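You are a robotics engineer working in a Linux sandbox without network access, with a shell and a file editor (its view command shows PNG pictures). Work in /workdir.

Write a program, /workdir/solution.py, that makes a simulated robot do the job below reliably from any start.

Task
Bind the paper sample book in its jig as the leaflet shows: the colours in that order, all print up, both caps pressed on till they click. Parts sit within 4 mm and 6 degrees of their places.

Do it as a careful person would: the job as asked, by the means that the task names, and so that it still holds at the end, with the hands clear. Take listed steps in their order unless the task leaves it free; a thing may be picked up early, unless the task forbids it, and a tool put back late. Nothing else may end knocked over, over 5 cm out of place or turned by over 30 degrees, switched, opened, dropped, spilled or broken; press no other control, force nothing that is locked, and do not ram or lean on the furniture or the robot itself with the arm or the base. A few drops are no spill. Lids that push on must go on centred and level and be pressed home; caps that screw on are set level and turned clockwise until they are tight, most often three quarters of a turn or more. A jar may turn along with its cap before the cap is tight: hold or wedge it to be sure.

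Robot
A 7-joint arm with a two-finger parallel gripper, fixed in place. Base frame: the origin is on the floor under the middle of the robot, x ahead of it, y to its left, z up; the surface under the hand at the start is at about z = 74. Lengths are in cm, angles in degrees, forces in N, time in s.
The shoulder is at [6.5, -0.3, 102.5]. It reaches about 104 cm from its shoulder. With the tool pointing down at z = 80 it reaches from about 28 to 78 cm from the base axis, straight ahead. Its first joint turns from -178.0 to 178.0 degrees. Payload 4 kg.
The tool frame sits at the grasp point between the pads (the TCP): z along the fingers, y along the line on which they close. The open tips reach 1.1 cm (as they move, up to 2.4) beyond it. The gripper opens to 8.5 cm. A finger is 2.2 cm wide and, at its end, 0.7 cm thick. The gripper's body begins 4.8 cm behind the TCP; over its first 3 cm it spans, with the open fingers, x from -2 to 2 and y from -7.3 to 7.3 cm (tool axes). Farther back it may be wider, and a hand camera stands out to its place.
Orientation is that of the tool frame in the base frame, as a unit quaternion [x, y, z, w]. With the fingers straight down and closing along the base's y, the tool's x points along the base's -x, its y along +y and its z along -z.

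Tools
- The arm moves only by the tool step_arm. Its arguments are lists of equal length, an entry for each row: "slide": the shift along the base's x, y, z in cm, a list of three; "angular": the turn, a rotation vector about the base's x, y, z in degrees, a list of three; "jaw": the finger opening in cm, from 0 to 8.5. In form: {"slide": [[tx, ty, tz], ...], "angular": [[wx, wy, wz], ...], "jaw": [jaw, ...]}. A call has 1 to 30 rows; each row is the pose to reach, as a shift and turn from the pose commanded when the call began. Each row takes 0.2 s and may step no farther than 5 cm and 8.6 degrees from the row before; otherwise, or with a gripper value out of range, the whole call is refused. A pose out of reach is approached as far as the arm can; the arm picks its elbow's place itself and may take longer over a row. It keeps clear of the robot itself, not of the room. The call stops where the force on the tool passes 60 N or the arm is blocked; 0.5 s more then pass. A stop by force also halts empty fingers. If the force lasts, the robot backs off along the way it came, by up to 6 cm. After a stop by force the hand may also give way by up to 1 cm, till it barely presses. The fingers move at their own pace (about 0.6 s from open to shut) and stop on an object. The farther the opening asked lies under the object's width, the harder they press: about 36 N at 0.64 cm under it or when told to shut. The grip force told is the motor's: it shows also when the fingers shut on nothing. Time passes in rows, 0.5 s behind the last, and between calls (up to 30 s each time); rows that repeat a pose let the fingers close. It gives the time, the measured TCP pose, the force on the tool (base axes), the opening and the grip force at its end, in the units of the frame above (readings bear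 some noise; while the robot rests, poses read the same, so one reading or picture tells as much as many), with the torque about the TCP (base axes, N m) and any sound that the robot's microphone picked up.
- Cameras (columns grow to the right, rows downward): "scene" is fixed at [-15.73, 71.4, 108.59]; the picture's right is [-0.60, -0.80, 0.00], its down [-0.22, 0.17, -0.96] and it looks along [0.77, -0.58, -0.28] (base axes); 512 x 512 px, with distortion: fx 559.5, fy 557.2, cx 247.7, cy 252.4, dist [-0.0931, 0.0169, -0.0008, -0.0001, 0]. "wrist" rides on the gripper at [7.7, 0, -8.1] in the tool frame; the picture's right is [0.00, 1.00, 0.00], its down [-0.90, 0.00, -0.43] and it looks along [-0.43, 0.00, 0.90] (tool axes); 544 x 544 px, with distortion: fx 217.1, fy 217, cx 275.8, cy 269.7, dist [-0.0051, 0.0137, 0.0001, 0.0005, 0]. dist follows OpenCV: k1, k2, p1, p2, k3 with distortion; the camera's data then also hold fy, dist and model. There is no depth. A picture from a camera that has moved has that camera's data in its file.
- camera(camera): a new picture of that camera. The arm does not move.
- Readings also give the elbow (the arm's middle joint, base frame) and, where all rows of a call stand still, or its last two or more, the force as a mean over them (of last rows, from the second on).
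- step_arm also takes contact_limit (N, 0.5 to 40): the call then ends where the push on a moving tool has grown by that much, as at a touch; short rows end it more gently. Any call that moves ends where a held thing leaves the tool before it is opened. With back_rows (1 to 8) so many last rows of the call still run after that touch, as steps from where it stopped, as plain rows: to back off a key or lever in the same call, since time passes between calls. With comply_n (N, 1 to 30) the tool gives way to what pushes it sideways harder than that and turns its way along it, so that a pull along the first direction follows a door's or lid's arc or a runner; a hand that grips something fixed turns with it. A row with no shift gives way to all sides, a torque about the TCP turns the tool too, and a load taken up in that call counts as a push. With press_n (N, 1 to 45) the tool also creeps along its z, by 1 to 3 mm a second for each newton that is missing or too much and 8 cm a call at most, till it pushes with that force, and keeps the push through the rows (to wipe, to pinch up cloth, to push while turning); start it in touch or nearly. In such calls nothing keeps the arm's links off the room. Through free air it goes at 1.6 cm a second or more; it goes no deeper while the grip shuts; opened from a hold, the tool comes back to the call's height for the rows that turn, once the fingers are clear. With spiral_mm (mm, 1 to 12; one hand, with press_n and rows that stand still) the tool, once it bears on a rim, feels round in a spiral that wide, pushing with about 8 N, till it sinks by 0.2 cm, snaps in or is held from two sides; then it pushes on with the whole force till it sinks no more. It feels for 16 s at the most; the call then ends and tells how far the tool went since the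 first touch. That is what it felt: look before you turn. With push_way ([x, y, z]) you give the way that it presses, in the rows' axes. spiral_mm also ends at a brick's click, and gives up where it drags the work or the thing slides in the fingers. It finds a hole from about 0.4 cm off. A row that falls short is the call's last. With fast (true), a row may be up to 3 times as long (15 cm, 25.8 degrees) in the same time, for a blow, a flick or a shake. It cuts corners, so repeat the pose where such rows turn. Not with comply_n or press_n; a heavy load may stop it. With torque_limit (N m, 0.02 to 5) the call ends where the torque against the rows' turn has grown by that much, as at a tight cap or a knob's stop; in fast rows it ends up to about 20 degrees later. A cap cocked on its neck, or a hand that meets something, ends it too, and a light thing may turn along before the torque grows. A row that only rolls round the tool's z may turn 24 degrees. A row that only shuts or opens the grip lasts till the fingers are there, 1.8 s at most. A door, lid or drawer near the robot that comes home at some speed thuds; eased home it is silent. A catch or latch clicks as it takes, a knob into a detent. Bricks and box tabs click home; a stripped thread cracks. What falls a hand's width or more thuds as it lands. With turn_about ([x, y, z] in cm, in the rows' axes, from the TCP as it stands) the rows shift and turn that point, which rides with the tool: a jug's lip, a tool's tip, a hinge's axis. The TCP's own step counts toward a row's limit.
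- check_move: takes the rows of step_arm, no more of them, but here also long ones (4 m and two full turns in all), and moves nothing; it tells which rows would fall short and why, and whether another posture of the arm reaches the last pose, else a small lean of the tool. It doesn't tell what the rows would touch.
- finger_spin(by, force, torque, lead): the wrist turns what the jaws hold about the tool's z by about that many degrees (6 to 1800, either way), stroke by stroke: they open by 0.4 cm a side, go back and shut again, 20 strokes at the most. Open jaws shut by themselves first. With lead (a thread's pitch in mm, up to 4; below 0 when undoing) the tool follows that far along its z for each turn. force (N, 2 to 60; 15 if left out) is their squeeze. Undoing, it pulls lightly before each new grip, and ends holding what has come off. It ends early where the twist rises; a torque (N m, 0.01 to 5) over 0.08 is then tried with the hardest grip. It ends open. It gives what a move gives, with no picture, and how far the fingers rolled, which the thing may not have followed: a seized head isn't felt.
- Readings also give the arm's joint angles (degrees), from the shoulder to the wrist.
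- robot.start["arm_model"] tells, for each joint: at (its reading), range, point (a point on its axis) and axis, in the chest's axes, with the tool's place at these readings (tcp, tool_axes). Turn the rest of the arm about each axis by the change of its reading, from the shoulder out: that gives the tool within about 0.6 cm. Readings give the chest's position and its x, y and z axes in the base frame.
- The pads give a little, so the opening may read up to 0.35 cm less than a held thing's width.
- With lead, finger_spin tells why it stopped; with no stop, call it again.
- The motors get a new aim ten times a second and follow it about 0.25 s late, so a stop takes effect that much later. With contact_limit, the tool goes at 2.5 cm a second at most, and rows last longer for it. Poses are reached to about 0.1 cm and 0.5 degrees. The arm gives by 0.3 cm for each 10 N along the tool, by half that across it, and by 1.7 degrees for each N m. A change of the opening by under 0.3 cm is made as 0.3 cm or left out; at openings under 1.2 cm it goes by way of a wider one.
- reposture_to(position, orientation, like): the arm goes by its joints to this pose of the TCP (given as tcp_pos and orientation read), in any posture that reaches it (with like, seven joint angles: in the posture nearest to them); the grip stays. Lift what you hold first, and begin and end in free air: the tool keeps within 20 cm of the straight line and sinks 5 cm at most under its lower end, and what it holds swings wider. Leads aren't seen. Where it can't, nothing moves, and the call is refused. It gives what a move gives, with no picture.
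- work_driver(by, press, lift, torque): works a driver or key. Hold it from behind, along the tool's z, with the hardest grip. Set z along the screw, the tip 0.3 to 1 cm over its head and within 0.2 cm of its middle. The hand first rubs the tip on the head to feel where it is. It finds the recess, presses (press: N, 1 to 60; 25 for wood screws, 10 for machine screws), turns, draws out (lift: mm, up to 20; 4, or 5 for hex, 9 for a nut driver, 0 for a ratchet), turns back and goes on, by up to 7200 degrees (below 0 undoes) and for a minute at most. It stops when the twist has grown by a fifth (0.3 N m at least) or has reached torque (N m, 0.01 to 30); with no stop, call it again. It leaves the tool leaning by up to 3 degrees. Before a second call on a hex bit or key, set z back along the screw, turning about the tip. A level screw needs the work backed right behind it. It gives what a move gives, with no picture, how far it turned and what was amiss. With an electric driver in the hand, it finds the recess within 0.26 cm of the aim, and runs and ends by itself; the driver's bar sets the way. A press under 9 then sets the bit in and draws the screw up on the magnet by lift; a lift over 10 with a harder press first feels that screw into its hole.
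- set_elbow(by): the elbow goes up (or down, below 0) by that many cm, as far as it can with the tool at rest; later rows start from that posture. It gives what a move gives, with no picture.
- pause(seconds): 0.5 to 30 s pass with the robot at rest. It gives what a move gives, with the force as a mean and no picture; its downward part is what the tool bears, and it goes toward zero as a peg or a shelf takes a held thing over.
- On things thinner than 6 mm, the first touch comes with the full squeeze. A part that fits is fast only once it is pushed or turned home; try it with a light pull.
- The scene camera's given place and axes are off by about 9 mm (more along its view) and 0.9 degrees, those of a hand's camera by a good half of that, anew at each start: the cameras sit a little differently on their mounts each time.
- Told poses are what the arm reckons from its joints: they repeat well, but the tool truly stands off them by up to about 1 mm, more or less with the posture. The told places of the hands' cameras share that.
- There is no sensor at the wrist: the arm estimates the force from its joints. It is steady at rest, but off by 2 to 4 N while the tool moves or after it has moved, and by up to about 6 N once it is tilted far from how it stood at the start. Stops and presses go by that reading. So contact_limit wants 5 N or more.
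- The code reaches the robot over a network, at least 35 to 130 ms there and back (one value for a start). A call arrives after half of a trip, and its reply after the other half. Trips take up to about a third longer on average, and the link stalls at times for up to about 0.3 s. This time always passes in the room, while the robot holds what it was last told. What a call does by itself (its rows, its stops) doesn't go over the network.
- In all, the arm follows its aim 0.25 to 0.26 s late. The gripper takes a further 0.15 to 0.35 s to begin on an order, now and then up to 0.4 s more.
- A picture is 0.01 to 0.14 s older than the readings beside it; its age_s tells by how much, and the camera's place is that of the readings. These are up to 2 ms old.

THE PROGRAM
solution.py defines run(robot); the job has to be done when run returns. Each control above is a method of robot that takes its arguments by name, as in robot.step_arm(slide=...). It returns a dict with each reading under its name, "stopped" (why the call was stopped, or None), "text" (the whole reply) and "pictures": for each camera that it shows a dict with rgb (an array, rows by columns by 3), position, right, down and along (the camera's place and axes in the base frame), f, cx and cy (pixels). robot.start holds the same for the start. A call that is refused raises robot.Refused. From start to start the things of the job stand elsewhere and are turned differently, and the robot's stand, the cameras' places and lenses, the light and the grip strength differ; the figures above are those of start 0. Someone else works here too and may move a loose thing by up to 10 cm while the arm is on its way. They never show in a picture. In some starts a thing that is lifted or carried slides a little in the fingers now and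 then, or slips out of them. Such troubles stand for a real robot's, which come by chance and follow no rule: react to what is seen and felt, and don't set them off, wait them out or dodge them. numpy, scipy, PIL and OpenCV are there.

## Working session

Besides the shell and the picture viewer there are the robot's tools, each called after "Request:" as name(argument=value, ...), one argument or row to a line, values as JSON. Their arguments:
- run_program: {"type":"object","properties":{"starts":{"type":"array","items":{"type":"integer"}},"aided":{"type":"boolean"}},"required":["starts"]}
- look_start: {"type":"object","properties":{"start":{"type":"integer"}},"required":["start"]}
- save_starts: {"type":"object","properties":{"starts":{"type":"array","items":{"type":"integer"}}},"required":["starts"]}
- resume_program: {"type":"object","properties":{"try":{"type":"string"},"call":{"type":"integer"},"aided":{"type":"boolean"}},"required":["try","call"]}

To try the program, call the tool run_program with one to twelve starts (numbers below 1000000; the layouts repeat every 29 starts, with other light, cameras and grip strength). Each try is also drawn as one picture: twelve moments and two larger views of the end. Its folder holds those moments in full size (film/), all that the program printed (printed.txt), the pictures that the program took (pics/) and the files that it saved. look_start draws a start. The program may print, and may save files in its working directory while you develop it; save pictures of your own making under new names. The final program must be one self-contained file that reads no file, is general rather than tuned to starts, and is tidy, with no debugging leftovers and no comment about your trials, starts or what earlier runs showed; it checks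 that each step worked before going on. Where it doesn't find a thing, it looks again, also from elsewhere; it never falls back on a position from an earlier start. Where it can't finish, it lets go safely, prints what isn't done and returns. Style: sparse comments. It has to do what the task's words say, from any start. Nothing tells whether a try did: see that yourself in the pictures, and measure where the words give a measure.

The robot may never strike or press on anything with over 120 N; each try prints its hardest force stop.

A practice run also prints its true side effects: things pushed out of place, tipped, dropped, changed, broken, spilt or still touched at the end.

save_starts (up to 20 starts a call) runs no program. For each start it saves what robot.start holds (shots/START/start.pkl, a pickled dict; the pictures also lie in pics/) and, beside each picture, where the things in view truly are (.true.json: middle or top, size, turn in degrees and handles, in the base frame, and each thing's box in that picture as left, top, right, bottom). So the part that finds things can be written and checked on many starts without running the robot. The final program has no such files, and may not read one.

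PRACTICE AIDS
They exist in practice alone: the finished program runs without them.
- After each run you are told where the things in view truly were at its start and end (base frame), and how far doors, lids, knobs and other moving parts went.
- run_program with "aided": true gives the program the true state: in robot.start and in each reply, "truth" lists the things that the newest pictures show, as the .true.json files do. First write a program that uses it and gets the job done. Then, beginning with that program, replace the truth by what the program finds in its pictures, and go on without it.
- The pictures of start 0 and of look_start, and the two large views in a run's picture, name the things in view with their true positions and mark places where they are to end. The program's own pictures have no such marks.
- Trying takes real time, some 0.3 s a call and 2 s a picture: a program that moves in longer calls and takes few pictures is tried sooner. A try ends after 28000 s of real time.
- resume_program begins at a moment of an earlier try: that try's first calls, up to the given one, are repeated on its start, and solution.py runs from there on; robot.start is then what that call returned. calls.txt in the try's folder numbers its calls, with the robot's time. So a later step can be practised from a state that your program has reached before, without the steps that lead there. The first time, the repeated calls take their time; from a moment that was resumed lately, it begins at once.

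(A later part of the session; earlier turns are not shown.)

```bash
cd /workdir && cat src/c_brass.py src/d_arm.py
```

```text
def frame_along(axis):
    side = unit(np.cross(axis, [1.0, 0, 0] if abs(axis[0]) < 0.7 else [0, 1.0, 0]))
    return np.column_stack([side, np.cross(axis, side), axis])


def flanks(base, axis, radius, spots, view):
    """The two outlines of a cylinder's side, at the given distances along its axis."""
    sight = view.p - base
    sight -= axis * (sight @ axis)
    reach = np.linalg.norm(sight) + 1e-9
    lean = min(radius / reach, 1.0)
    parts = []
    for sign in (-1, 1):
        out = (lean * sight + sign * np.sqrt(1 - lean ** 2) * np.cross(axis, sight)) / reach
        parts.append((base + np.outer(spots, axis) + radius * out, np.tile(axis, (len(spots), 1)),
                      np.tile(out, (len(spots), 1)), np.full(len(spots), float(lean < 0.5))))
    return join(parts)


def rim(centre, R, facing, radius, view, count=24):
    """The part of a cylinder's rim that stands against the background; facing is +1 or -1 along z."""
    points, tangent, out, _ = circle(centre, R, radius, count)
    sight, end = unit(view.p - points), facing * R[:, 2]
    side, face = np.sum(sight * out, 1), sight @ end
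    outward = out * np.abs(face)[:, None] + end * np.abs(side)[:, None]
    return points, tangent, outward, 1.0 * (side * face < 0.02)


def cap_outline(pose, view):
    """A cap's pose has its origin at the middle and z towards the closed end."""
    p, R = pose
    half = CAP_HEIGHT / 2
    return join([rim(p + half * R[:, 2], R, 1, CAP_RADIUS, view, 32), rim(p - half * R[:, 2], R, -1, CAP_RADIUS, view, 32),
                 flanks(p, R[:, 2], CAP_RADIUS, np.linspace(-0.4, 0.4, 5), view)])


def bore_contrast(views, pose, end):
    """How much darker than its rim the middle of a cap's end is; None if no view shows that end aslant."""
    centre, contrasts = spot(pose, z=end * CAP_HEIGHT / 2), []
    for view in views:
        if 18 < angle_between(view.p - centre, end * pose[1][:, 2]) < 62:
            inner, outer = (view.sample(view.project(circle(centre, pose[1], radius, 16)[0]))[:, :2].sum(1) for radius in (0.17, 0.57))
            contrasts.append(1 - np.percentile(inner, 30) / np.percentile(outer, 15))
    return np.mean(contrasts) if contrasts else None


def tip_outline(base, tip, view):
    """The free length of a post that stands in the jig."""
    axis, length = unit(tip - base), np.linalg.norm(tip - base)
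    return join([rim(tip - 0.12 * axis, frame_along(axis), 1, POST_RADIUS, view),
                 flanks(base, axis, POST_RADIUS, np.linspace(max(length - 3.5, 0.35), length - 0.2, 8), view)])


def post_outline(pose, view, sunk=False):
    """A post's pose has its origin under the head and z along the shaft."""
    p, R = pose
    axis = R[:, 2]
    shoulder = p + HEAD_HEIGHT * axis
    head = circle(shoulder, R, HEAD_RADIUS) if sunk else rim(shoulder, R, 1, HEAD_RADIUS, view)
    toward = unit(np.cross(axis, np.cross(view.p - p, axis)))
    behind_shaft = (head[2] @ toward < 0) & (np.abs((head[0] - p) @ np.cross(axis, toward)) < POST_RADIUS + 0.15)
    parts = [head[:3] + (head[3] * ~behind_shaft,)]
    if not sunk:
        parts.append(rim(p, R, -1, HEAD_RADIUS, view))
    spots = np.linspace(HEAD_HEIGHT + 0.3, POST_LENGTH - 0.5, 24)
    shaft = flanks(p, axis, POST_RADIUS, spots, view)
    ray = shaft[0] - view.p
    beyond = view.p + ray * ((shoulder - view.p) @ axis / (ray @ axis + 1e-9))[:, None]
    shaft[3] *= np.linalg.norm(beyond - shoulder, axis=1) > HEAD_RADIUS + 0.1
    return join(parts + [shaft])


def brass_spots(views, centre, radius, heights):
    """Places where all views that see them show a small brass thing, with scores, the best first."""
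    scale, spots = 5, []
    disc = cv2.getStructuringElement(cv2.MORPH_ELLIPSE, (17, 17))
    for z in heights:
        total, least, count = 0, np.inf, 0
        for view in views:
            places, brass, seen = view.chart(at_height(centre, z), radius, scale, view.brass)
            brass = cv2.GaussianBlur(brass, (0, 0), 0.8)
            blob = cv2.GaussianBlur(cv2.morphologyEx(brass, cv2.MORPH_TOPHAT, disc), (0, 0), 2.2)
            seen &= np.linalg.norm((places - view.p)[..., :2], axis=-1) < 1.2 * (view.p[2] - z)
            seen = cv2.erode(seen.astype(np.uint8), np.ones((5, 5))) > 0
            total, count = total + blob * seen, count + seen
            least = np.minimum(least, np.where(seen, blob, np.inf))
        score = np.where(count > 0, 0.7 * least + 0.3 * total / np.maximum(count, 1), 0).astype(np.float32)
        for ij in map(tuple, np.argwhere((score == cv2.dilate(score, disc)) & (score > 18))):
            spots.append((score[ij], places[ij]))
    kept = []
    for score, place in sorted(spots, key=lambda spot: -spot[0]):
        if all(gap(place, other) > 1.5 for _, other in kept):
            kept.append((score, place))
    return kept


def has_shaft(views, place):
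    """Whether a thin brass rod rises from the place."""
    line = place + np.outer(np.linspace(2.5, 6.5, 9), UP)
    ridges = []
    for view in views:
        if gap(view.p, place) < 4 or not view.clear(view.project(line)).all():
            continue
        side = unit(np.cross(UP, view.p - place))
        band = view.sample(view.project(line[:, None] + np.outer(np.linspace(-1.2, 1.2, 25), side)), view.brass)
        ridges.append(np.median(band[:, 7:18].max(1) - np.maximum(band[:, :3].mean(1), band[:, -3:].mean(1))))
    return bool(ridges) and np.median(ridges) > 15



WRIST, REACH = 30.95, 72.3


class Kinematics:
    def __init__(self, start):
        model = start['arm_model']
        self.at = np.array(model['at'], float)
        self.low, self.high = np.array(model['range'], float).T
        self.point = np.array(model['point'], float) + start['chest position']
        self.axis = unit(np.array(model['axis'], float))
        self.tcp = np.array(model['tcp'], float) + start['chest position']
        self.axes = Rotation.from_matrix(np.array(model['tool_axes'], float).T).as_matrix()
        self.shoulder = at_height(self.point[0], self.point[1][2])

    def forward(self, q):
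        R, t, points, axes = np.eye(3), np.zeros(3), [], []
        for axis, point, angle in zip(self.axis, self.point, q - self.at):
            points.append(R @ point + t)
            axes.append(R @ axis)
            step = turn(axis * angle)
            t, R = t + R @ (point - step @ point), R @ step
        return R @ self.tcp + t, R @ self.axes, np.array(points), np.array(axes)

    def solve(self, p, R, q):
        free = [0, 1, 3, 4, 5, 6]
        for _ in range(40):
            tcp, tool, points, axes = self.forward(q)
            error = np.r_[p - tcp, 30 * cv2.Rodrigues(R @ tool.T)[0].ravel()]
            if np.abs(error).max() < 0.01:
                return wrap(q)
            J = np.c_[np.cross(axes, tcp - points), 30 * axes].T[:, free]
            step = np.degrees(np.linalg.solve(J.T @ J + 0.5 * np.eye(6), J.T @ error))
            q[free] += step * min(1, 25 / np.abs(step).max())
        return None

    def posture(self, p, R):
        """An elbow-up posture for the pose, clear of the joints' ends, or None."""
        azimuth = yaw_of(p - WRIST * R[:, 2] - self.shoulder)
        roll = np.degrees(np.arctan2(-R[0, 1], R[1, 1])) - azimuth + 180
        for swing in (0, 20, -20, 40, -40, 60, -60, 80, -80):
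            q = self.solve(p, R, np.array([azimuth + swing / 2, 35, swing, 75, 0, 70, roll], float))
            if q is None and swing == 0:
                return None
            if q is not None and q[3] > 13 and np.all((q > self.low + 12) & (q < self.high - 12)):
                return q
        return None


class Arm:
    """Keeps track of the commanded pose (p, R), which the rows of a call start from."""

    def __init__(self, robot):
        self.robot, self.reading = robot, robot.start
        self.kinematics = Kinematics(robot.start)
        self.p, self.R = self.pose
        self.jaw = 8.5
        self.lens = np.zeros(9)
        self.clicked = False

    @property
    def pose(self):
        return np.array(self.reading['tcp_pos'], float), Rotation.from_quat(self.reading['orientation']).as_matrix()

    @property
    def opening(self):
        return self.reading['gripper_width']

    def wrist(self, p, R):
        return p - WRIST * R[:, 2] - self.kinematics.shoulder

    def azimuth(self, p):
        return yaw_of(p - self.kinematics.shoulder)

    def reaches(self, p, R, spare=0.0):
        return np.linalg.norm(self.wrist(p, R)) < REACH + 0.5 - spare and self.kinematics.posture(p, R) is not None

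    def drawn_in(self, p, R):
        """p, shifted level towards the base as far as the arm's reach demands."""
        wrist = self.wrist(p, R)
        most = np.sqrt(max(REACH ** 2 - wrist[2] ** 2, 1))
        return p - at_height(wrist, 0) * max(0, 1 - most / np.hypot(*wrist[:2]))

    def follow(self, poses, jaw=None, **options):
        """Runs through the poses, a row each. Returns False where a touch that was asked for ends it."""
        self.jaw = self.jaw if jaw is None else jaw
        size = 30 if np.allclose(poses[0][1], poses[-1][1], atol=0.2) and len(poses) <= 30 else 24
        for first in range(0, len(poses), size):
            rows = poses[first:first + size]
            self.reading = self.robot.step_arm(slide=[(p - self.p).tolist() for p, _ in rows],
                                               angular=[turn_of(R @ self.R.T).tolist() for _, R in rows],
                                               jaw=[float(self.jaw)] * len(rows), **options)
            text, stopped = self.reading['text'], self.reading['stopped']
            self.clicked |= any(line.startswith('heard') and ('snap' in line or 'click' in line) for line in text.splitlines())
            self.p, self.R = self.pose if stopped or 'out of reach' in text or 'press_n' in options else rows[-1]
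            if stopped and 'left the tool' in stopped:
                raise Trouble('it slipped out of the fingers')
            if stopped and options:
                return False
            if stopped or ('press_n' not in options and np.linalg.norm(self.p - rows[-1][0]) > 1):
                raise Trouble(f'the arm did not get there ({stopped or "out of reach"})')
        return True

    def move(self, p=None, R=None, jaw=None, pace=3.0, hold=1, **options):
        """Moves in a straight line, by pace cm a row."""
        shift = np.zeros(3) if p is None else p - self.p
        swing = np.zeros(3) if R is None else turn_of(R @ self.R.T)
        count = max(1, int(np.ceil(max(np.linalg.norm(shift) / pace, np.linalg.norm(swing) / 7))))
        shares = np.r_[np.arange(1, count + 1) / count, np.ones(hold)]
        return self.follow([(self.p + s * shift, turn(s * swing) @ self.R) for s in shares], jaw, **options)

    def settle(self, p, R, point):
        """Goes to the pose and takes out what remains of the error at a point of the tool frame."""
        self.move(p, R, pace=1.0)
        for _ in range(3):
            error = spot((p, R), *point) - spot(self.pose, *point)
            if np.hypot(*error[:2]) < 0.03:
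                break
            self.move(self.p + 0.8 * at_height(error, 0))

    def touch(self, z, pace=0.25, force=6):
        """Goes down until z. Tells whether it met something on the way."""
        return not self.move(at_height(self.p, z), pace=pace, contact_limit=force)

    def grip(self, jaw):
        self.move(jaw=jaw, hold=3)

    def rise(self, z, pace=3.0):
        """Goes straight up to z, or as straight as the reach allows."""
        if z > self.p[2] + 0.05:
            heights = np.linspace(self.p[2], z, int((z - self.p[2]) / pace) + 2)[1:]
            self.follow([(self.drawn_in(at_height(self.p, h), self.R), self.R) for h in np.r_[heights, z]])

    def arc(self, p, R):
        """The rows of a way round the base on which the last joint stays off its ends."""
        ends = []
        for at, axes in ((self.p, self.R), (p, R)):
            wrist, yaw = self.wrist(at, axes), tool_yaw(axes)
            ends.append([np.hypot(*wrist[:2]), yaw_of(wrist), at[2], wrap(yaw - yaw_of(wrist)), turn([0, 0, -yaw]) @ axes])
        (*start, lean), (*end, last_lean) = ends
        start[3] += 360 * round((self.reading['joint angles'][6] - start[3]) / 360)
        end[3] = min((r for r in end[3] + np.array([-360, 0, 360]) if abs(r) < 190), key=lambda r: abs(r - start[3]))
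        tip = turn_of(last_lean @ lean.T)

        def pose_at(share):
            radius, azimuth, z, roll = np.add(start, share * np.subtract(end, start))
            axes = turn([0, 0, azimuth + roll]) @ turn(share * tip) @ lean
            at = at_height(self.kinematics.shoulder + radius * heading(azimuth) + WRIST * axes[:, 2], z)
            return self.drawn_in(at, axes), axes

        for count in range(1, 200):
            poses = [pose_at(share) for share in np.linspace(0, 1, count + 1)]
            if all(np.linalg.norm(b[0] - a[0]) < 3.5 and np.linalg.norm(turn_of(b[1] @ a[1].T)) < 7
                   for a, b in zip(poses, poses[1:])):
                return poses[1:] + poses[-1:]

    def travel(self, p, R, safe_z, jaw=None):
        """Goes to the pose with the TCP at safe_z or higher on the way across."""
        self.rise(safe_z)
        self.follow(self.arc(at_height(p, max(p[2], safe_z)), R), jaw)
        if p[2] < safe_z - 0.05:
            self.move(self.drawn_in(p, R))

    def look(self):
        picture = self.robot.camera(camera='wrist')['pictures']['wrist']
        return View(picture, self.lens, self.pose, self.opening)
```

```bash
cd /workdir && cat src/e_calib.py src/f_parts.py
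```

```text
def hole_marks(view, plate, pose):
    """Pixels of the middles of the plate's holes, each fitted on its own, by the hole's number."""
    marks = {}
    for number, hole in enumerate(HOLES):
        x, share = fit([view], lambda x, _: circle(spot(pose, *(hole + [x[0], x[1], 0])), pose[1], plate.hole + x[2]),
                       np.zeros(3), (0.2, 0.2, 0.05), (2, 1.5, 1))
        if share > 0.8:
            marks[number] = view.project(spot(pose, *(hole + [x[0], x[1], 0])))
    return marks


def agreed(poses):
    """The poses that agree with the best supported one."""
    groups = [[b for b in poses if gap(a[0], b[0]) < 2.5 and angle_between(a[1][:, 0], b[1][:, 0]) < 10] for a in poses]
    return max(groups, key=len, default=[])


def calibrate(views, sightings):
    """Finds the camera's corrections from the leaves' holes. Returns them and the rails' height."""
    points, heights, seen = [], [], []
    for name in LEAVES:
        poses = agreed([found[name] for found in sightings if name in found])
        marks = [(index, hole_marks(view, plate_of(name), found[name])) for index, (view, found) in enumerate(zip(views, sightings))
                 if any(found.get(name) is pose for pose in poses) and np.linalg.norm(found[name][0] - view.p) < 45]
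        for number, hole in enumerate(HOLES):
            pixels = [(index, len(points), *found[number]) for index, found in marks if number in found]
            if len(pixels) > 2:
                points.append(np.median([spot(pose, *hole) for pose in poses], 0))
                heights.append(plate_of(name).height)
                seen += pixels
    if len(seen) < 30:
        raise Trouble('too few holes show to calibrate the camera')
    points, seen = np.array(points), np.array(seen)
    rows = [seen[seen[:, 0] == index] for index in range(len(views))]

    def misfit(x):
        places, errors = points + x[9:].reshape(-1, 3), [x[:9] * np.repeat([0.3, 0.3, 0.5], 3), 0.05 * x[9:]]
        for view, row in zip(views, rows):
            view.correct(x[:9])
            errors.append((view.project(places[row[:, 1].astype(int)]) - row[:, 2:]).ravel())
        return np.concatenate(errors)

    x = least_squares(misfit, np.zeros(9 + points.size), loss='soft_l1', f_scale=0.3, max_nfev=40).x
    misfit(x)
    return x[:9], np.median(points[:, 2] + x[11::3] - heights)


def hand_points(opening, shut):
    """Points all over the hand and its camera, in the tool frame, from the one opening to the other."""
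    finger = ((0, 0), (0.35, 0), (0.7, 0), (0, 0.8), (0.85, 0.8), (0, 1.6), (1.0, 1.6), (1.3, 2.6), (1.8, 3.6), (2.6, 4.6))
    points = [(x, side * (width / 2 + out), tip_reach(width) - back) for width in (opening, shut) for side in (-1, 1)
              for x in np.linspace(-1.1, 1.1, 4) for out, back in finger]
    points += [(x, y, -4.8) for x in (-2, 0, 2) for y in np.linspace(-7.3, 7.3, 15)]
    points += [(*(4.6 * heading(a))[:2], -z) for a in range(0, 360, 20) for z in range(9, 34, 2)]
    points += [(x, y, z) for x in (5, 7, 9.3) for y in np.linspace(-6, 6, 11) for z in (-7.5, -10.5)]
    return np.array(points)


def pad_middle(tilt, depth, opening):
    """Where the fingers bear on a thing, in the tool frame, if their lowest corner is depth under that."""
    sin, cos = abs(np.sin(np.radians(tilt))) + 1e-9, np.cos(np.radians(tilt))
    across = min(depth / sin, 2.2)
    back = (2 * depth - across * sin) / cos / 2
    return np.array([np.sign(tilt) * (across / 2 - 1.1), 0, tip_reach(opening) - back])


def grip_at(point, R, local):
    return point - R @ local, R


class Part:
    """A thing to be handled. pose is where it was last seen; sure is whether it should still be there."""
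    brass = True
    squeeze = 0.0

    def __init__(self, name, pose=None):
        self.name, self.pose, self.sure, self.fitted = name, pose, pose is not None, False

    def fit(self, views, pose, sigma, spans, **options):
        return fit_pose(views, self.outline, pose, sigma, spans, brass=self.brass, **options)


class Leaf(Part):
    brass = False
    width, squeeze, openings = PAD.width, PAD.width - 0.8, (7.2, 6.5)
    sway, play, least_share = (0.5, 0.5, 0.15, 1, 0.6, 4), (0.5, 0.2, 0.2, 1, 3, 1), 0.5

    def __init__(self, name):
        super().__init__(name)
        self.plate = BOARD if name in ('grey', 'black') else PAD

    def outline(self, pose, view):
        return plate_outline(self.plate, pose, view)

    def boxes(self):
        return [(self.plate, self.pose)]

    def grips(self, yaws, tilts):
        """(cost, tool pose) for grips across the width; at yaw 0 the camera is over the holes."""
        deepest = self.plate.height + 0.22
        for yaw in yaws:
            for tilt in tilts:
                for depth in deepest + np.array([0.35, 0, -0.15, -0.28, -0.4] if tilt > 25 else [0, -0.15, -0.28, -0.4]):
                    for x in np.linspace(-3.5, 3.5, 15):
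                        cost = abs(tilt) / 12 + abs(x) / 2 + 6 * (deepest - depth)
                        yield cost, grip_at(spot(self.pose, x), self.pose[1] @ tool_axes(yaw, tilt), pad_middle(tilt, depth, self.width))


class Post(Part):
    width, openings = 2 * POST_RADIUS, (2.6, 1.8)
    sway, play, least_share = (0.15, 0.15, 0.03, 0.5, 0.5, 1e-2), (0.03, 0.1, 0.03, 0.5, 2, 1e-2), 0.35

    @property
    def standing(self):
        return self.pose[1][2, 2] > 0.9

    def outline(self, pose, view):
        return post_outline(pose, view, sunk=pose[1][2, 2] > 0.9)

    def boxes(self):
        return [(Plate(0.7, 0.7, 0), (spot(self.pose, z=z) + 0.3 * UP, np.eye(3))) for z in np.linspace(0, POST_LENGTH - 0.3, 8)]

    def grips(self, azimuth):
        if self.standing:
            point = spot(self.pose, z=POST_LENGTH - 1.5)
            for swing in range(-135, 136, 15):
                for tilt in (0, 12, 24, 36):
                    yield abs(swing) / 60 + tilt / 12, grip_at(point, tool_axes(azimuth + swing, tilt), pad_middle(tilt, 1.4, self.width))
            return
        for tilt in (55, 62, 69):
            for z in (4.0, 3.0, 5.0, 6.0):
                for depth in (0.38, 0.28, 0.18):
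                    R = tool_axes(yaw_of(-self.pose[1][:, 2]), tilt)
                    yield abs(tilt - 62) / 10 + abs(z - 4) / 3 - 8 * depth, grip_at(spot(self.pose, z=z), R, pad_middle(tilt, depth, self.width))


class Cap(Part):
    width, openings = 2 * CAP_RADIUS, (3.2, 2.4)
    sway, play, least_share = (0.2, 0.2, 0.02, 1, 1, 1e-2), (0.1, 0.1, 0.02, 0.1, 1, 1e-2), 0.4

    @property
    def upright(self):
        return self.pose[1][2, 2] > 0.8

    def outline(self, pose, view):
        return cap_outline(pose, view)

    def boxes(self):
        return [(Plate(1.6, 1.6, 0), (self.pose[0] + 0.7 * UP, np.eye(3)))]

    def grips(self, azimuth, tilts):
        axis = self.pose[1][:, 2]
        lying = abs(axis[2]) < 0.6
        for yaw in (yaw_of(axis), yaw_of(-axis)) if lying else azimuth + np.arange(-165, 181, 15):
            for tilt in tilts:
                R = tool_axes(yaw, tilt)
                for depth in (0.6, 0.45) if lying else (0.42, 0.3):
                    for x in (0, 0.35, -0.35, 0.6, -0.6) if tilt == 0 else (0,):
                        cost = abs(wrap(yaw - azimuth)) / 120 + abs(tilt - tilts[0]) / 15 + 2 * abs(x) - 4 * depth
                        yield cost, grip_at(self.pose[0], R, pad_middle(tilt, depth, self.width) + [x, 0, 0])
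```

```bash
cd /workdir && cat src/g_bench.py
```

```text
class Bench:
    """What is known about the things on the bench, and the looking that finds it out."""

    def __init__(self, arm):
        self.arm = arm
        self.floor = BENCH_Z
        self.tray = self.jig = None
        self.leaves = [Leaf(name) for name in LEAVES]
        self.posts = [Post('first post'), Post('second post')]
        self.caps = [Cap('first cap'), Cap('second cap')]
        self.slots, self.holders, self.obstacles = [], [], []

    @property
    def tray_z(self):
        return self.floor + TRAY.height

    @property
    def book_z(self):
        return self.jig[0][2] + sum(leaf.plate.height for leaf in self.leaves if leaf.fitted)

    @property
    def tip_z(self):
        return self.tray_z + JIG.height - SOCKET_DEPTH + POST_LENGTH

    @property
    def safe_z(self):
        """The height of the TCP at which the fingers pass over everything."""
        return self.tip_z + 4.2

    def socket(self, number):
        return spot(self.jig, *HOLES[number])

    def boxes(self, but=None):
        """Everything that stands in the hand's way, as boxes."""
        boxes = [(Plate(400, 400, 1), (self.floor * UP, np.eye(3)))] + self.obstacles
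        if self.tray:
            leaflet = spot(self.tray, 0, 36 * np.sign(self.tray[0] @ self.tray[1][:, 1]), 27)
            boxes += [(TRAY, self.tray), (Plate(TRAY.length, 20, 27), (leaflet, self.tray[1]))]
            boxes += [(RAIL, (spot(slot, x), slot[1])) for slot in self.slots for x in (-RAIL_X, RAIL_X)]
            boxes += [(HOLDER, (at_height(p, self.tray_z + HOLDER.height), self.tray[1])) for p in self.holders]
        if self.jig:
            boxes.append((JIG, self.jig))
        for part in self.leaves + self.posts + self.caps:
            if part.pose and part is not but:
                boxes += part.boxes()
        return boxes

    def free(self, tool, points, margin, but=None):
        """Whether points of the tool frame keep above the boxes, these widened by margin."""
        points = tool[0] + points @ tool[1].T
        points = points[points[:, 2] < self.floor + 30]
        for plate, (p, R) in self.boxes(but):
            x, y, z = ((points - p) @ R).T
            if np.any((np.abs(x) < plate.length / 2 + margin) & (np.abs(y) < plate.width / 2 + margin) & (z < 0.04)):
                return False
        return True

    def ground(self, p):
        return self.tray_z if covers(TRAY, self.tray, p) else self.floor

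    def view_of(self, target, distance, swing=0.0, slant=0.0):
        """A picture of the target, slant degrees off the vertical and swung round from the robot's side."""
        arm, hand = self.arm, hand_points(8.5, 8.5)
        options = [(more, less, farther) for more in (0, 10, -10, 20, -20, 30) for less in (1, 0.7, 0.4, 0) for farther in (0, 3, 7, 14)]
        for more, less, farther in sorted(options, key=lambda o: abs(o[0]) / 15 + 3 * (1 - o[1]) + o[2] / 4):
            yaw = arm.azimuth(target) + less * swing
            camera = target - (distance + farther) * tool_axes(yaw, slant + more)[:, 2]
            p, R = grip_at(camera, tool_axes(yaw, slant + more + 10), CAMERA_AT)
            if self.free((p - 1.5 * UP, R), hand, 1.5) and arm.reaches(p, R, spare=0.5):
                arm.travel(p, R, self.safe_z, jaw=8.5)
                return arm.look()
        raise Trouble('there is no place to look from')

    def views_of(self, target, distance):
        return [self.view_of(target, distance, swing, slant) for swing, slant in ((-70, 28), (0, 5), (70, 28))]

    def sweep(self, radius=46, height=40, azimuths=(65, 45, 25, 5, -15)):
        views = []
        for azimuth in azimuths:
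            camera = at_height(self.arm.kinematics.shoulder + radius * heading(azimuth), self.floor + height)
            self.arm.travel(*grip_at(camera, tool_axes(azimuth, 26), CAMERA_AT), self.safe_z, jaw=8.5)
            views.append(self.arm.look())
        return views

    def leaves_in(self, view):
        rails = self.tray_z + RAIL.height
        ahead = view.p + 1.2 * (view.p[2] - rails) * at_height(view.R[:, 2] + 0.25 * view.tool[1][:, 0], 0)
        return find_leaves(view, at_height(ahead, rails), min(1.1 * (view.p[2] - rails) + 4, 42))

    def survey(self):
        overview = self.sweep()
        views = overview + self.calibrate_camera(overview)
        self.place_leaves(views)
        if not all(leaf.sure for leaf in self.leaves):
            overview += self.sweep(56, 32, (-8, 8, 24, 40, 56))
            views += overview[5:]
            self.place_leaves(views)
        self.place_tray()
        jigs = agreed([pose for pose in (find_jig(view, self.tray[0] + JIG.height * UP, 26) for view in views) if pose])
        self.jig = jigs[0] if jigs else None
        posts, caps = list(self.posts), list(self.caps)
        for p in self.brass_in(overview, self.tray[0], 56):
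            if posts and has_shaft(views, at_height(p, self.tray_z)):
                posts.pop(0).pose = at_height(p, self.tray_z), np.eye(3)
                self.holders.append(p)
            elif caps:
                caps.pop(0).pose = at_height(p, self.ground(p) + CAP_HEIGHT / 2), np.eye(3)

    def calibrate_camera(self, overview):
        """Looks at the nearest leaves from all round and corrects the camera's data. Returns those views."""
        sightings, views = [self.leaves_in(view) for view in overview], []
        groups = [agreed([found[name] for found in sightings if name in found]) for name in LEAVES]
        places = [poses[0][0] for poses in groups if len(poses) > 1]
        if not places:
            raise Trouble('no leaves are in sight')
        centre = min(places, key=lambda p: sum(min(gap(p, other), 20) for other in places) + 2 * abs(gap(p, UP) - 56))
        for distance, swing, slant in ((22, -145, -10), (24, -90, 25), (34, -60, -5), (22, -70, -30), (22, 0, -30),
                                       (22, 0, 25), (22, 70, -10), (24, 90, 25), (22, 145, -10), (34, 145, -5)):
            views.append(self.view_of(centre, distance, swing, slant))
            sightings.append(self.leaves_in(views[-1]))
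        self.arm.lens, rails = calibrate(overview + views, sightings)
        self.floor = rails - RAIL.height - TRAY.height
        return views

    def place_leaves(self, views):
        sightings = [self.leaves_in(view) for view in views]
        for leaf in self.leaves:
            poses = agreed([found[leaf.name] for found in sightings if leaf.name in found])
            if len(poses) > 1:
                showing = [view for view, found in zip(views, sightings) if any(found.get(leaf.name) is pose for pose in poses)]
                middle = min(poses, key=lambda a: sum(gap(a[0], b[0]) for b in poses))
                leaf.pose, leaf.sure = leaf.fit(showing, middle, LEVEL, (3, 1.5))[0], True

    def place_tray(self):
        """The leaves' slots fill the tray from end to end and from side to side."""
        self.slots = [(leaf.pose[0] - leaf.plate.height * UP, leaf.pose[1]) for leaf in self.leaves if leaf.pose]
        R = min((R for _, R in self.slots), key=lambda R: sum(angle_between(R[:, 0], other[:, 0]) for _, other in self.slots))
        local = np.array([p for p, _ in self.slots]) @ R
        self.tray = at_height(R @ (local.min(0) + local.max(0)) / 2, self.tray_z), R

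    def brass_in(self, views, centre, radius):
        """Small brass things on and about the tray, apart from the leaves and the jig."""
        taken = [(leaf.plate, leaf.pose) for leaf in self.leaves if leaf.pose] + ([(JIG, self.jig)] if self.jig else [])
        return [p for _, p in brass_spots(views, centre, radius, (self.floor + 0.7, self.tray_z + 0.6))
                if covers(Plate(TRAY.length + 12, TRAY.width, 0), self.tray, p, 8)
                and not any(covers(plate, pose, p, 0.4) for plate, pose in taken)]

    def locate_jig(self):
        """Measures the empty jig from close by, after a search if it is not where it was."""
        for _ in range(3):
            if self.jig:
                views = self.views_of(spot(self.jig, 3), 21)
                pose, share = fit_plate(views, JIG, self.jig, (0.5, 0.5, 0.05, 1e-2, 1e-2, 4), (6, 3, 1.5))
                if share > 0.45:
                    self.jig = pose
                    return
            views = self.views_of(self.tray[0], 36)
            jigs = agreed([pose for pose in (find_jig(view, self.tray[0] + JIG.height * UP, 32) for view in views) if pose])
            self.jig = jigs[0] if jigs else None
        raise Trouble('the jig is not to be found')

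    def locate(self, part):
        """Finds a part and measures how it lies: first where it was last, then all over the bench."""
        measure = {Leaf: self.measure_leaf, Post: self.measure_post, Cap: self.measure_cap}[type(part)]
        last = part.pose[0] if part.pose else self.tray[0]
        part.pose, part.sure = None, False
        for place in self.places_for(part, at_height(last, self.tray_z + 0.6)):
            part.pose = measure(part, place)
            if part.pose:
                part.sure = True
                return
        raise Trouble(f'the {part.name} is not to be found')

    def places_for(self, part, last):
        yield last
        if isinstance(part, Leaf):
            for view in self.sweep() + self.sweep(56, 32, (-8, 8, 24, 40, 56)):
                pose = self.leaves_in(view).get(part.name)
                if pose:
                    yield pose[0]
            return
        others = [other.pose[0] for other in self.posts + self.caps if other.pose and other.sure]
        for views, centre, radius in ((lambda: self.views_of(last, 27), last, 18), (self.sweep, self.tray[0], 56)):
            spots = [p for p in self.brass_in(views(), centre, radius) if all(gap(p, other) > 1.5 for other in others)]
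            yield from spots[:4]

    def measure_leaf(self, leaf, place):
        views, best, best_share = self.views_of(place, 30), None, 0.5
        for view in views:
            for z in (self.tray_z, self.tray_z + 1.4, self.book_z):
                pose = find_leaves(view, at_height(place, z), 22).get(leaf.name)
                if pose:
                    pose, share = leaf.fit(views, pose, (1, 1, 1.5, 10, 10, 5), (8, 5, 3, 1.5))
                    if share > best_share:
                        best, best_share = pose, share
        return best

    def measure_post(self, post, place):
        views = self.views_of(place + 2 * UP, 20)
        spots = self.brass_in(views, place, 4)
        if not spots:
            return None
        foot = at_height(min(spots, key=lambda p: gap(p, place)), self.ground(place))
        pose, share = post.fit(views, (foot, np.eye(3)), (0.3, 0.3, 0.03, 1, 1, 1e-2), (5, 3, 1.5))
        return pose if share > 0.5 else None

    def measure_cap(self, cap, place):
        views = self.views_of(place, 15)
        spots = [p for p in self.brass_in(views, place, 6) if all(gap(p, o.pose[0]) > 1.2 for o in self.caps if o.pose and o.sure)]
        if not spots:
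            return None
        centre = min(spots, key=lambda p: gap(p, place))
        axes = [UP] + [heading(yaw) for yaw in range(0, 180, 20)]
        fits = [cap.fit(views, (centre, frame_along(axis)), (0.4, 0.4, 0.4, 6, 6, 1e-2), (5, 3, 2, 1.5)) for axis in axes]
        pose, share = max(fits, key=lambda f: f[1])
        print('cap shares', np.round([f[1] for f in fits], 2), pose[0], pose[1][:, 2])
        if share < 0.5:
            return None
        axis = pose[1][:, 2]
        if abs(axis[2]) > 0.7:
            pose = pose[0], frame_along(UP if abs(axis[2]) > 0.99 else axis * np.sign(axis[2]))
        else:
            for end in (-1, 1):
                views.append(self.view_of(pose[0], 15, wrap(yaw_of(end * axis) - self.arm.azimuth(pose[0])), 45))
        near, far = (bore_contrast(views, pose, end) for end in (1, -1))
        print('bore', near, far)
        if (0.15 if near is None else near) > (0.15 if far is None else far):
            pose = pose[0], pose[1] @ turn([180, 0, 0])
        return pose
```

```bash
cd /workdir && cat src/h_job.py; cat mk.sh dev_hook.py exp/full.py off.py
```

```text
def tilt_for(held):
    """The tool's tilt that stands the held part's z axis upright."""
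    axis = held[1][:, 2]
    return np.degrees(np.arctan2(axis[0], -axis[2]))


def raised(pose, by):
    return pose[0] + by * UP, pose[1]


class Binder:
    def __init__(self, robot):
        self.arm = Arm(robot)
        self.bench = Bench(self.arm)
        self.part = self.held = None

    # Handling that all parts share. held is the pose of the part in the tool frame.

    def choose(self, part, options, usable=None):
        """The cheapest of the (cost, tool pose) options that is clear and in reach, and the opening for it."""
        ways = [(penalty, margin, opening, hand_points(opening, part.width)) for penalty, margin, opening in
                ((0, 0.5, part.openings[0]), (1, 0.3, part.openings[1]), (3, 0.1, part.openings[1]))]
        options = [(cost + way[0], tool, way) for cost, tool in options
                   if np.linalg.norm(self.arm.wrist(*tool)) < REACH + 0.5 for way in ways]
        for _, tool, (_, margin, opening, hand) in sorted(options, key=lambda option: option[0]):
            if (self.bench.free(tool, hand, margin, but=part) and self.arm.reaches(*tool) and self.arm.reaches(*raised(tool, 1.5))
                    and (usable is None or usable(compose(inverse(tool), part.pose)))):
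                return tool, opening
        return None

    def pick(self, part, plan):
        """Takes the part as plan() says, looking at it again on the way down."""
        arm, bench = self.arm, self.bench
        for _ in range(3):
            choice, before = plan(), part.pose
            if not choice:
                raise Trouble(f'there is no way to grip the {part.name}')
            grip = compose(inverse(before), choice[0])
            arm.travel(*raised(choice[0], 7), bench.safe_z, jaw=choice[1])
            views = [arm.look()]
            self.confirm(part, views, (6, 3, 1.5))
            if gap(before[0], part.pose[0]) < 0.4:
                break
        arm.move(*raised(compose(part.pose, grip), 2.5 + 1.5 * isinstance(part, Post)))
        self.confirm(part, [arm.look()], (3, 1.5))
        tool = compose(part.pose, grip)
        arm.move(at_height(tool[0], arm.p[2]), tool[1])
        if arm.touch(tool[0][2], pace=0.5, force=8) and arm.pose[0][2] > tool[0][2] + 0.25:
            bench.obstacles += [(Plate(0.5, 0.5, 0), (spot(arm.pose, 0, y, tip_reach(arm.opening)), np.eye(3)))
                                for y in (-arm.opening / 2 - 0.35, arm.opening / 2 + 0.35)]
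            raise Trouble(f'something is in the way of the fingers at the {part.name}')
        arm.grip(part.squeeze)
        if abs(arm.opening - part.width) > 0.4:
            raise Trouble(f'the fingers missed the {part.name}')
        self.part, self.held = part, compose(inverse(arm.pose), part.pose)
        self.held[0][1] = 0
        self.watch_held()
        arm.rise(arm.p[2] + 2, pace=1)

    def confirm(self, part, views, spans):
        pose, share = part.fit(views, part.pose, part.sway, spans)
        print('confirm', part.name, pose[0], pose[0] - part.pose[0], turn_of(pose[1] @ part.pose[1].T), round(share, 2))
        if share < part.least_share:
            raise Trouble(f'the {part.name} is not where it was')
        part.pose = pose

    def watch_held(self, view=None):
        """Measures how the part sits in the fingers. Returns how far it has shifted there."""
        part, view = self.part, view or self.arm.look()
        if abs(self.arm.opening - part.width) > 0.4:
            raise Trouble('it slipped out of the fingers')
        tool = view.tool
        pivot = spot(tool, z=tip_reach(part.width) - 0.7), tool[1]
        pose, share = part.fit([view], compose(tool, self.held), part.play, (4, 2, 1.5), frame=pivot)
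        held = compose(inverse(tool), pose)
        shift = np.linalg.norm(held[0] - self.held[0]) + 0.1 * np.linalg.norm(turn_of(held[1] @ self.held[1].T))
        print('held', part.name, held[0], held[0] - self.held[0], turn_of(held[1] @ self.held[1].T), round(share, 2))
        if share > 0.25:
            self.held = held
        return shift

    def tool_for(self, pose):
        return compose(pose, inverse(self.held))

    def release(self, opening=None):
        arm, part = self.arm, self.part
        part.pose = compose(arm.pose, self.held)
        self.part = None
        arm.grip(opening or part.openings[1])
        arm.rise(arm.p[2] + 3, pace=1)

    def stances(self, held, point, local, yaw_cost):
        """(cost, tool pose) for each yaw that stands the held part upright with the tool's point local at point."""
        azimuth = self.arm.azimuth(point)
        return [(abs(swing) / 120 + yaw_cost(azimuth + swing), grip_at(point, tool_axes(azimuth + swing, tilt_for(held)), local))
                for swing in range(-165, 181, 15)]

    # Posts

    def post_stance(self, post, held, number):
        bench = self.bench
        line = yaw_of(bench.socket(0) - bench.socket(1))
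        if not -36 < tilt_for(held) < 60:
            return None
        options = self.stances(held, bench.socket(number) - SOCKET_DEPTH * UP, held[0],
                               lambda yaw: 20 * (abs(np.cos(np.radians(yaw - line))) > 0.75))
        return self.choose(post, [(cost, tool) for cost, tool in options if self.arm.reaches(*raised(tool, 3), spare=0.5)])

    def set_post(self, post):
        arm, bench, number = self.arm, self.bench, self.bench.posts.index(post)
        self.pick(post, lambda: self.choose(post, post.grips(arm.azimuth(post.pose[0])),
                                            lambda held: self.post_stance(post, held, number)))
        (_, R), opening = self.post_stance(post, self.held, number)
        behind = -2.0 * heading(tool_yaw(R))
        hang = -(R @ self.held[0])[2]
        arm.travel(*grip_at(bench.socket(number) + behind + 2 * UP, R, self.held[0]), bench.tip_z + 0.8 + hang)
        view = arm.look()
        self.watch_held(view)
        self.track_jig(view)
        if not arm.touch(arm.p[2] - 3):
            raise Trouble('the post does not meet the jig')
        view = arm.look()
        self.watch_held(view)
        self.track_jig(view)
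        top = arm.pose[0][2]
        print('foot at', compose(arm.pose, self.held)[0], 'jig', bench.jig[0])
        for offset in [np.zeros(3)] + [0.08 * heading(yaw) for yaw in range(0, 360, 60)] + [0.17 * heading(yaw) for yaw in range(0, 360, 36)]:
            arm.rise(top + 0.25)
            p, _ = grip_at(bench.socket(number) + offset, R, self.held[0])
            arm.settle(at_height(p, top + 0.25), R, self.held[0])
            arm.touch(top - SOCKET_DEPTH - 0.5, pace=0.15)
            print('insert', offset, arm.pose[0][2] - top)
            if arm.pose[0][2] < top - SOCKET_DEPTH + 0.2:
                break
        else:
            raise Trouble('the post does not go into its socket')
        self.release(opening)
        post.pose = bench.socket(number) - SOCKET_DEPTH * UP, np.eye(3)
        self.confirm(post, [arm.look()], (3, 1.5))
        post.fitted = True

    def track_jig(self, view):
        bench = self.bench
        pose, share = fit_plate([view], JIG, bench.jig, (0.3, 0.3, 1e-3, 1e-2, 1e-2, 1), (4, 2, 1.5), holes=not bench.leaves[0].fitted)
        print('jig', pose[0], pose[0] - bench.jig[0], turn_of(pose[1] @ bench.jig[1].T), round(share, 2))
        if share > 0.15:
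            bench.jig = pose

    # Leaves

    def over_posts(self, leaf, tips, z):
        """The leaf's pose with its holes over the tips and its underside at z."""
        R = turn([0, 0, yaw_of(tips[0] - tips[1]) - 90])
        return at_height(tips.mean(0) - HOLE_X * R[:, 0], z + leaf.plate.height), R

    def can_thread(self, leaf, held):
        bench = self.bench
        tips = np.array([bench.socket(0), bench.socket(1)])
        tools = [compose(self.over_posts(leaf, tips, z), inverse(held)) for z in (bench.tip_z + 1.5, bench.book_z)]
        return all(self.arm.reaches(*tool, spare=0.3) for tool in tools)

    def lay_leaf(self, leaf):
        def plan():
            return self.choose(leaf, leaf.grips((0,), (0, 12, 24)), lambda held: self.can_thread(leaf, held))

        if not plan():
            self.pick(leaf, lambda: self.choose(leaf, leaf.grips((180, 0), (15, 30, 40, 48, 55, 62)), lambda held: self.parking(leaf, held)))
            self.park_leaf(leaf)
        self.pick(leaf, plan)
        self.thread(leaf)

    def parking(self, leaf, held):
        """A tool pose that lays the held leaf on a free pair of rails near the robot."""
        bench = self.bench
        outline = on_plate(held, np.linspace(-7, 7, 15), np.linspace(-4.4, 4.4, 9)) - leaf.plate.height * held[1][:, 2]
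        options = []
        for p, R in bench.slots:
            for cost, pose in enumerate(((p, R), reversed_pose((p, R)))):
                tool = compose(raised(pose, leaf.plate.height), inverse(held))
                if gap(p, self.arm.kinematics.shoulder) < REACH - 4 and bench.free(raised(tool, 0.15), outline, 0.2, but=leaf):
                    options.append((cost + gap(p, bench.jig[0]) / 20, raised(tool, 0.1)))
        return self.choose(leaf, options)

    def park_leaf(self, leaf):
        choice = self.parking(leaf, self.held)
        if not choice:
            raise Trouble(f'there is no place to lay the {leaf.name} leaf down')
        tool, opening = choice
        self.arm.travel(*raised(tool, 2), self.bench.safe_z)
        self.watch_held()
        self.arm.touch(tool[0][2] - 0.5)
        self.release(opening)

    def track_tips(self, view):
        bench, tips = self.bench, []
        for number, post in enumerate(bench.posts):
            base, tip = at_height(post.pose[0], bench.book_z), spot(post.pose, z=POST_LENGTH)
            x, share = fit([view], lambda x, view: tip_outline(base + [x[0], x[1], 0] + [x[2], x[3], 0], tip + [x[0], x[1], 0], view),
                           np.zeros(4), (0.2, 0.2, 0.05, 0.05), (4, 2, 1.5))
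            print('tip', number, tip, x, round(share, 2))
            tips.append(tip + [x[0], x[1], 0] if share > 0.4 else tip)
        return np.array(tips)

    def thread(self, leaf):
        arm, bench = self.arm, self.bench
        tips = np.array([spot(post.pose, z=POST_LENGTH) for post in bench.posts])
        for attempt in range(4):
            pose = self.over_posts(leaf, tips, bench.tip_z + 1.5)
            tool = self.tool_for((spot(pose, -2.4), pose[1]))
            if attempt:
                arm.rise(tool[0][2], pace=1)
                arm.move(arm.drawn_in(*tool), tool[1])
            else:
                arm.travel(*tool, bench.safe_z)
            view = arm.look()
            self.watch_held(view)
            self.track_jig(view)
            tips = self.track_tips(view)
            arm.move(*self.tool_for(self.over_posts(leaf, tips, bench.tip_z + 1.0)))
            arm.settle(*self.tool_for(self.over_posts(leaf, tips, bench.tip_z + 0.3)), spot(self.held, HOLE_X))
            blocked = arm.touch(arm.p[2] - 0.3 - 0.55, pace=0.15)
            if self.watch_held() < 0.3 and not blocked:
                break
        else:
            raise Trouble(f'the {leaf.name} leaf does not go over the posts')
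        lowest = min(spot(arm.pose, x, 0, tip_reach(leaf.width))[2] for x in (-1.1, 1.1))
        lowest = min(lowest, compose(arm.pose, self.held)[0][2] - leaf.plate.height)
        arm.touch(arm.p[2] - (lowest - bench.book_z - 0.05), pace=0.5, force=8)
        self.release(leaf.openings[0])
        leaf.pose = self.over_posts(leaf, tips, bench.book_z)
        arm.rise(bench.safe_z)
        self.confirm(leaf, [arm.look()], (4, 2, 1.5))
        leaf.fitted = True

    # Caps

    def cap_stance(self, cap, held, number):
        if not -36 < tilt_for(held) < 60:
            return None
        options = self.stances(held, at_height(self.bench.posts[number].pose[0], self.bench.tip_z + 0.5), held[0], lambda yaw: 0)
        post, self.bench.posts[number].pose = self.bench.posts[number].pose, None
        choice = self.choose(cap, [(cost, raised(tool, -0.4)) for cost, tool in options if self.arm.reaches(*raised(tool, 2), spare=0.5)])
        self.bench.posts[number].pose = post
        return choice

    def cap_parking(self, cap, held):
        """A tool pose that turns the held cap a quarter towards upright, just over free tray between two rails."""
        bench, tilt = self.bench, tilt_for(held)
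        up = np.array([np.sin(np.radians(tilt)), 0, -np.cos(np.radians(tilt))])
        now = cap.pose[1][2, 2]
        tilts = [t for t in ((tilt,) if now > -0.6 else (wrap(tilt + 90), wrap(tilt - 90))) if -37 < t < 62]
        options = []
        for t in tilts:
            for p, R in bench.slots:
                for yaw in yaw_of(R[:, 0]) + np.arange(0, 360, 45):
                    tool = grip_at(at_height(p, bench.tray_z), tool_axes(yaw, t), held[0])
                    corner = min(spot(tool, x, 0, tip_reach(cap.width))[2] for x in (-1.1, 1.1))
                    tool = raised(tool, max(bench.tray_z - corner, CAP_RADIUS - 0.2) + 0.1)
                    cost = abs(gap(p, self.arm.kinematics.shoulder) - 55) / 10 + abs(wrap(yaw - self.arm.azimuth(p))) / 90
                    options.append((cost, tool))
        return self.choose(cap, options)

    def fit_cap(self, cap):
        arm, bench, number = self.arm, self.bench, self.bench.caps.index(cap)
        for _ in range(3):
            if cap.upright:
                break
            self.pick(cap, lambda: self.choose(cap, cap.grips(arm.azimuth(cap.pose[0]), (55, -35, 60, -30)),
                                               lambda held: self.cap_parking(cap, held)))
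            choice = self.cap_parking(cap, self.held)
            if not choice:
                raise Trouble('there is no place to set the cap down')
            arm.travel(*raised(choice[0], 1.5), bench.safe_z + 1)
            arm.touch(choice[0][0][2])
            self.release(choice[1])
            bench.locate(cap)
        self.pick(cap, lambda: self.choose(cap, cap.grips(arm.azimuth(cap.pose[0]), (0, 12, 24, 36, 48)),
                                           lambda held: self.cap_stance(cap, held, number)))
        (_, R), opening = self.cap_stance(cap, self.held, number)
        tip = spot(bench.posts[number].pose, z=POST_LENGTH)
        arm.travel(*grip_at(tip + 2.2 * UP - 1.0 * heading(tool_yaw(R)), R, self.held[0]), bench.safe_z + 1)
        view = arm.look()
        self.watch_held(view)
        tip = self.track_tips(view)[number]
        arm.settle(*grip_at(tip + (CAP_HEIGHT / 2 + 0.3) * UP, R, self.held[0]), self.held[0])
        arm.touch(arm.p[2] - 1.4, pace=0.15)
        arm.look()
        arm.clicked = False
        for force in (15, 25):
            arm.move(hold=10, press_n=force, push_way=[0, 0, -1])
            print('cap z', compose(arm.pose, self.held)[0][2] - bench.tip_z)
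            if arm.clicked:
                break
        arm.look()
        self.release(opening)
        cap.pose = at_height(tip, bench.book_z + CAP_HEIGHT / 2 + 0.1), np.eye(3)
        self.confirm(cap, [arm.look()], (4, 2, 1.5))
        cap.fitted = True

    # The job

    def see_to(self, part, step):
        for attempt in range(6):
            try:
                if not part.sure:
                    self.bench.locate(part)
                return step(part)
            except Trouble as trouble:
                say(f'{part.name}: {trouble}')
                part.sure = False
                self.recover()
        raise Trouble(f'gave up on the {part.name}')

    def recover(self):
        arm = self.arm
        if self.part:
            if abs(arm.opening - self.part.width) < 0.4:
                raise Trouble('still holding')
            self.part.pose, self.part = compose(arm.pose, self.held), None
        arm.look()
        arm.rise(self.bench.safe_z + 3)

    def bind(self):
        bench = self.bench
        bench.survey()
        bench.locate_jig()
        for parts, step in ((bench.posts, self.set_post), (bench.leaves, self.lay_leaf), (bench.caps, self.fit_cap)):
            for part in parts:
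                self.see_to(part, step)
                print('=== done', part.name)
        self.arm.rise(bench.safe_z + 8)
#!/bin/bash
# usage: mk.sh experiment.py   -> solution.py = sources + hook + experiment
cd /workdir; cat src/[a-y]_*.py dev_hook.py "$1" > solution.py; python3 -m py_compile solution.py


import pickle as _pickle, time as _time
np.set_printoptions(precision=2, suppress=True, linewidth=220)


_out = open('log.txt', 'w')
_print = print
def print(*a):
    _print(*a, file=_out, flush=True)
def say(*a):
    print(*a); _print(*a)


class Spy:
    def __init__(s, robot, verbose=True):
        s.r = robot; s.start = robot.start; s.Refused = robot.Refused; s.n = 0; s.calls = 0; s.last = robot.start; s.verbose = verbose; s.tag = ''
    def __getattr__(s, name):
        f = getattr(s.r, name)
        def call(**kw):
            L = f(**kw); s.calls += 1
            if name == 'camera':
                s.n += 1
                R = {'pictures': {k: dict(v) for k, v in L['pictures'].items()}, 'truth': L.get('truth')}
                R['last'] = {k: v for k, v in s.last.items() if k not in ('pictures', 'truth')}
                _pickle.dump(R, open(f'snap_{s.n:03d}.pkl', 'wb'))
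                if s.verbose: print(f'[{s.calls}] snap', s.n)
            elif 'tcp_pos' in L:
                s.last = L
                extra = [l for l in L['text'].split('\n') if not l.startswith(('t:', 'tcp', 'orient', 'contact_f', 'moment', 'gripper_w', 'grip_f', 'joint', 'elbow', 'chest', 'joints allow', 'mean force', 'stopped in'))]
                opt = {k: v for k, v in kw.items() if k not in ('slide', 'angular', 'jaw', 'position', 'orientation', 'like')}
                Rm = Rotation.from_quat(L['orientation']).as_matrix()
                if s.verbose: print(f'[{s.calls}]', name[:4], opt or '', L['t'], L['tcp_pos'], 'yaw %.1f tilt %.1f' % (yaw_of(np.cross(UP, Rm[:, 1])), np.degrees(np.arcsin(Rm[2, 0]))), 'F', L['contact_force'], 'M', L['moment'], 'w', L['gripper_width'], L['grip_force'], (L['stopped'] or '')[:90], extra or '')
            return L
        return call

def run(robot):
    robot = Spy(robot)
    job = Binder(robot)
    try:
        job.bind()
        say('finished')
    except Trouble as t:
        say('FAILED', t)
    finally:
        _pickle.dump(dict(lens=job.arm.lens, floor=job.bench.floor, tray=job.bench.tray, jig=job.bench.jig), open('state.pkl', 'wb'))
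        print('lens', job.arm.lens, 'floor', job.bench.floor)
import pickle, glob, json, time, os
for f in sorted(glob.glob('/workdir/src/[a-y]_*.py')): exec(compile(open(f).read(), f, 'exec'))
np.set_printoptions(precision=2, suppress=True, linewidth=200)
def truth(s):
    T = []
    for c in ('scene', 'wrist'):
        for t in json.load(open(f'/workdir/shots/{s%29}/pics/000_{c}.true.json'))['things']:
            if not any(u['name'] == t['name'] and u['centre'] == t['centre'] for u in T): T.append(t)
    return T
def snap(f, lens=None):
    r = pickle.load(open(f, 'rb')); L = r.get('last', r)
    return View(r['pictures']['wrist'], np.zeros(9) if lens is None else lens, (np.array(L['tcp_pos']), Rotation.from_quat(L['orientation']).as_matrix()), L['gripper_width'])
```

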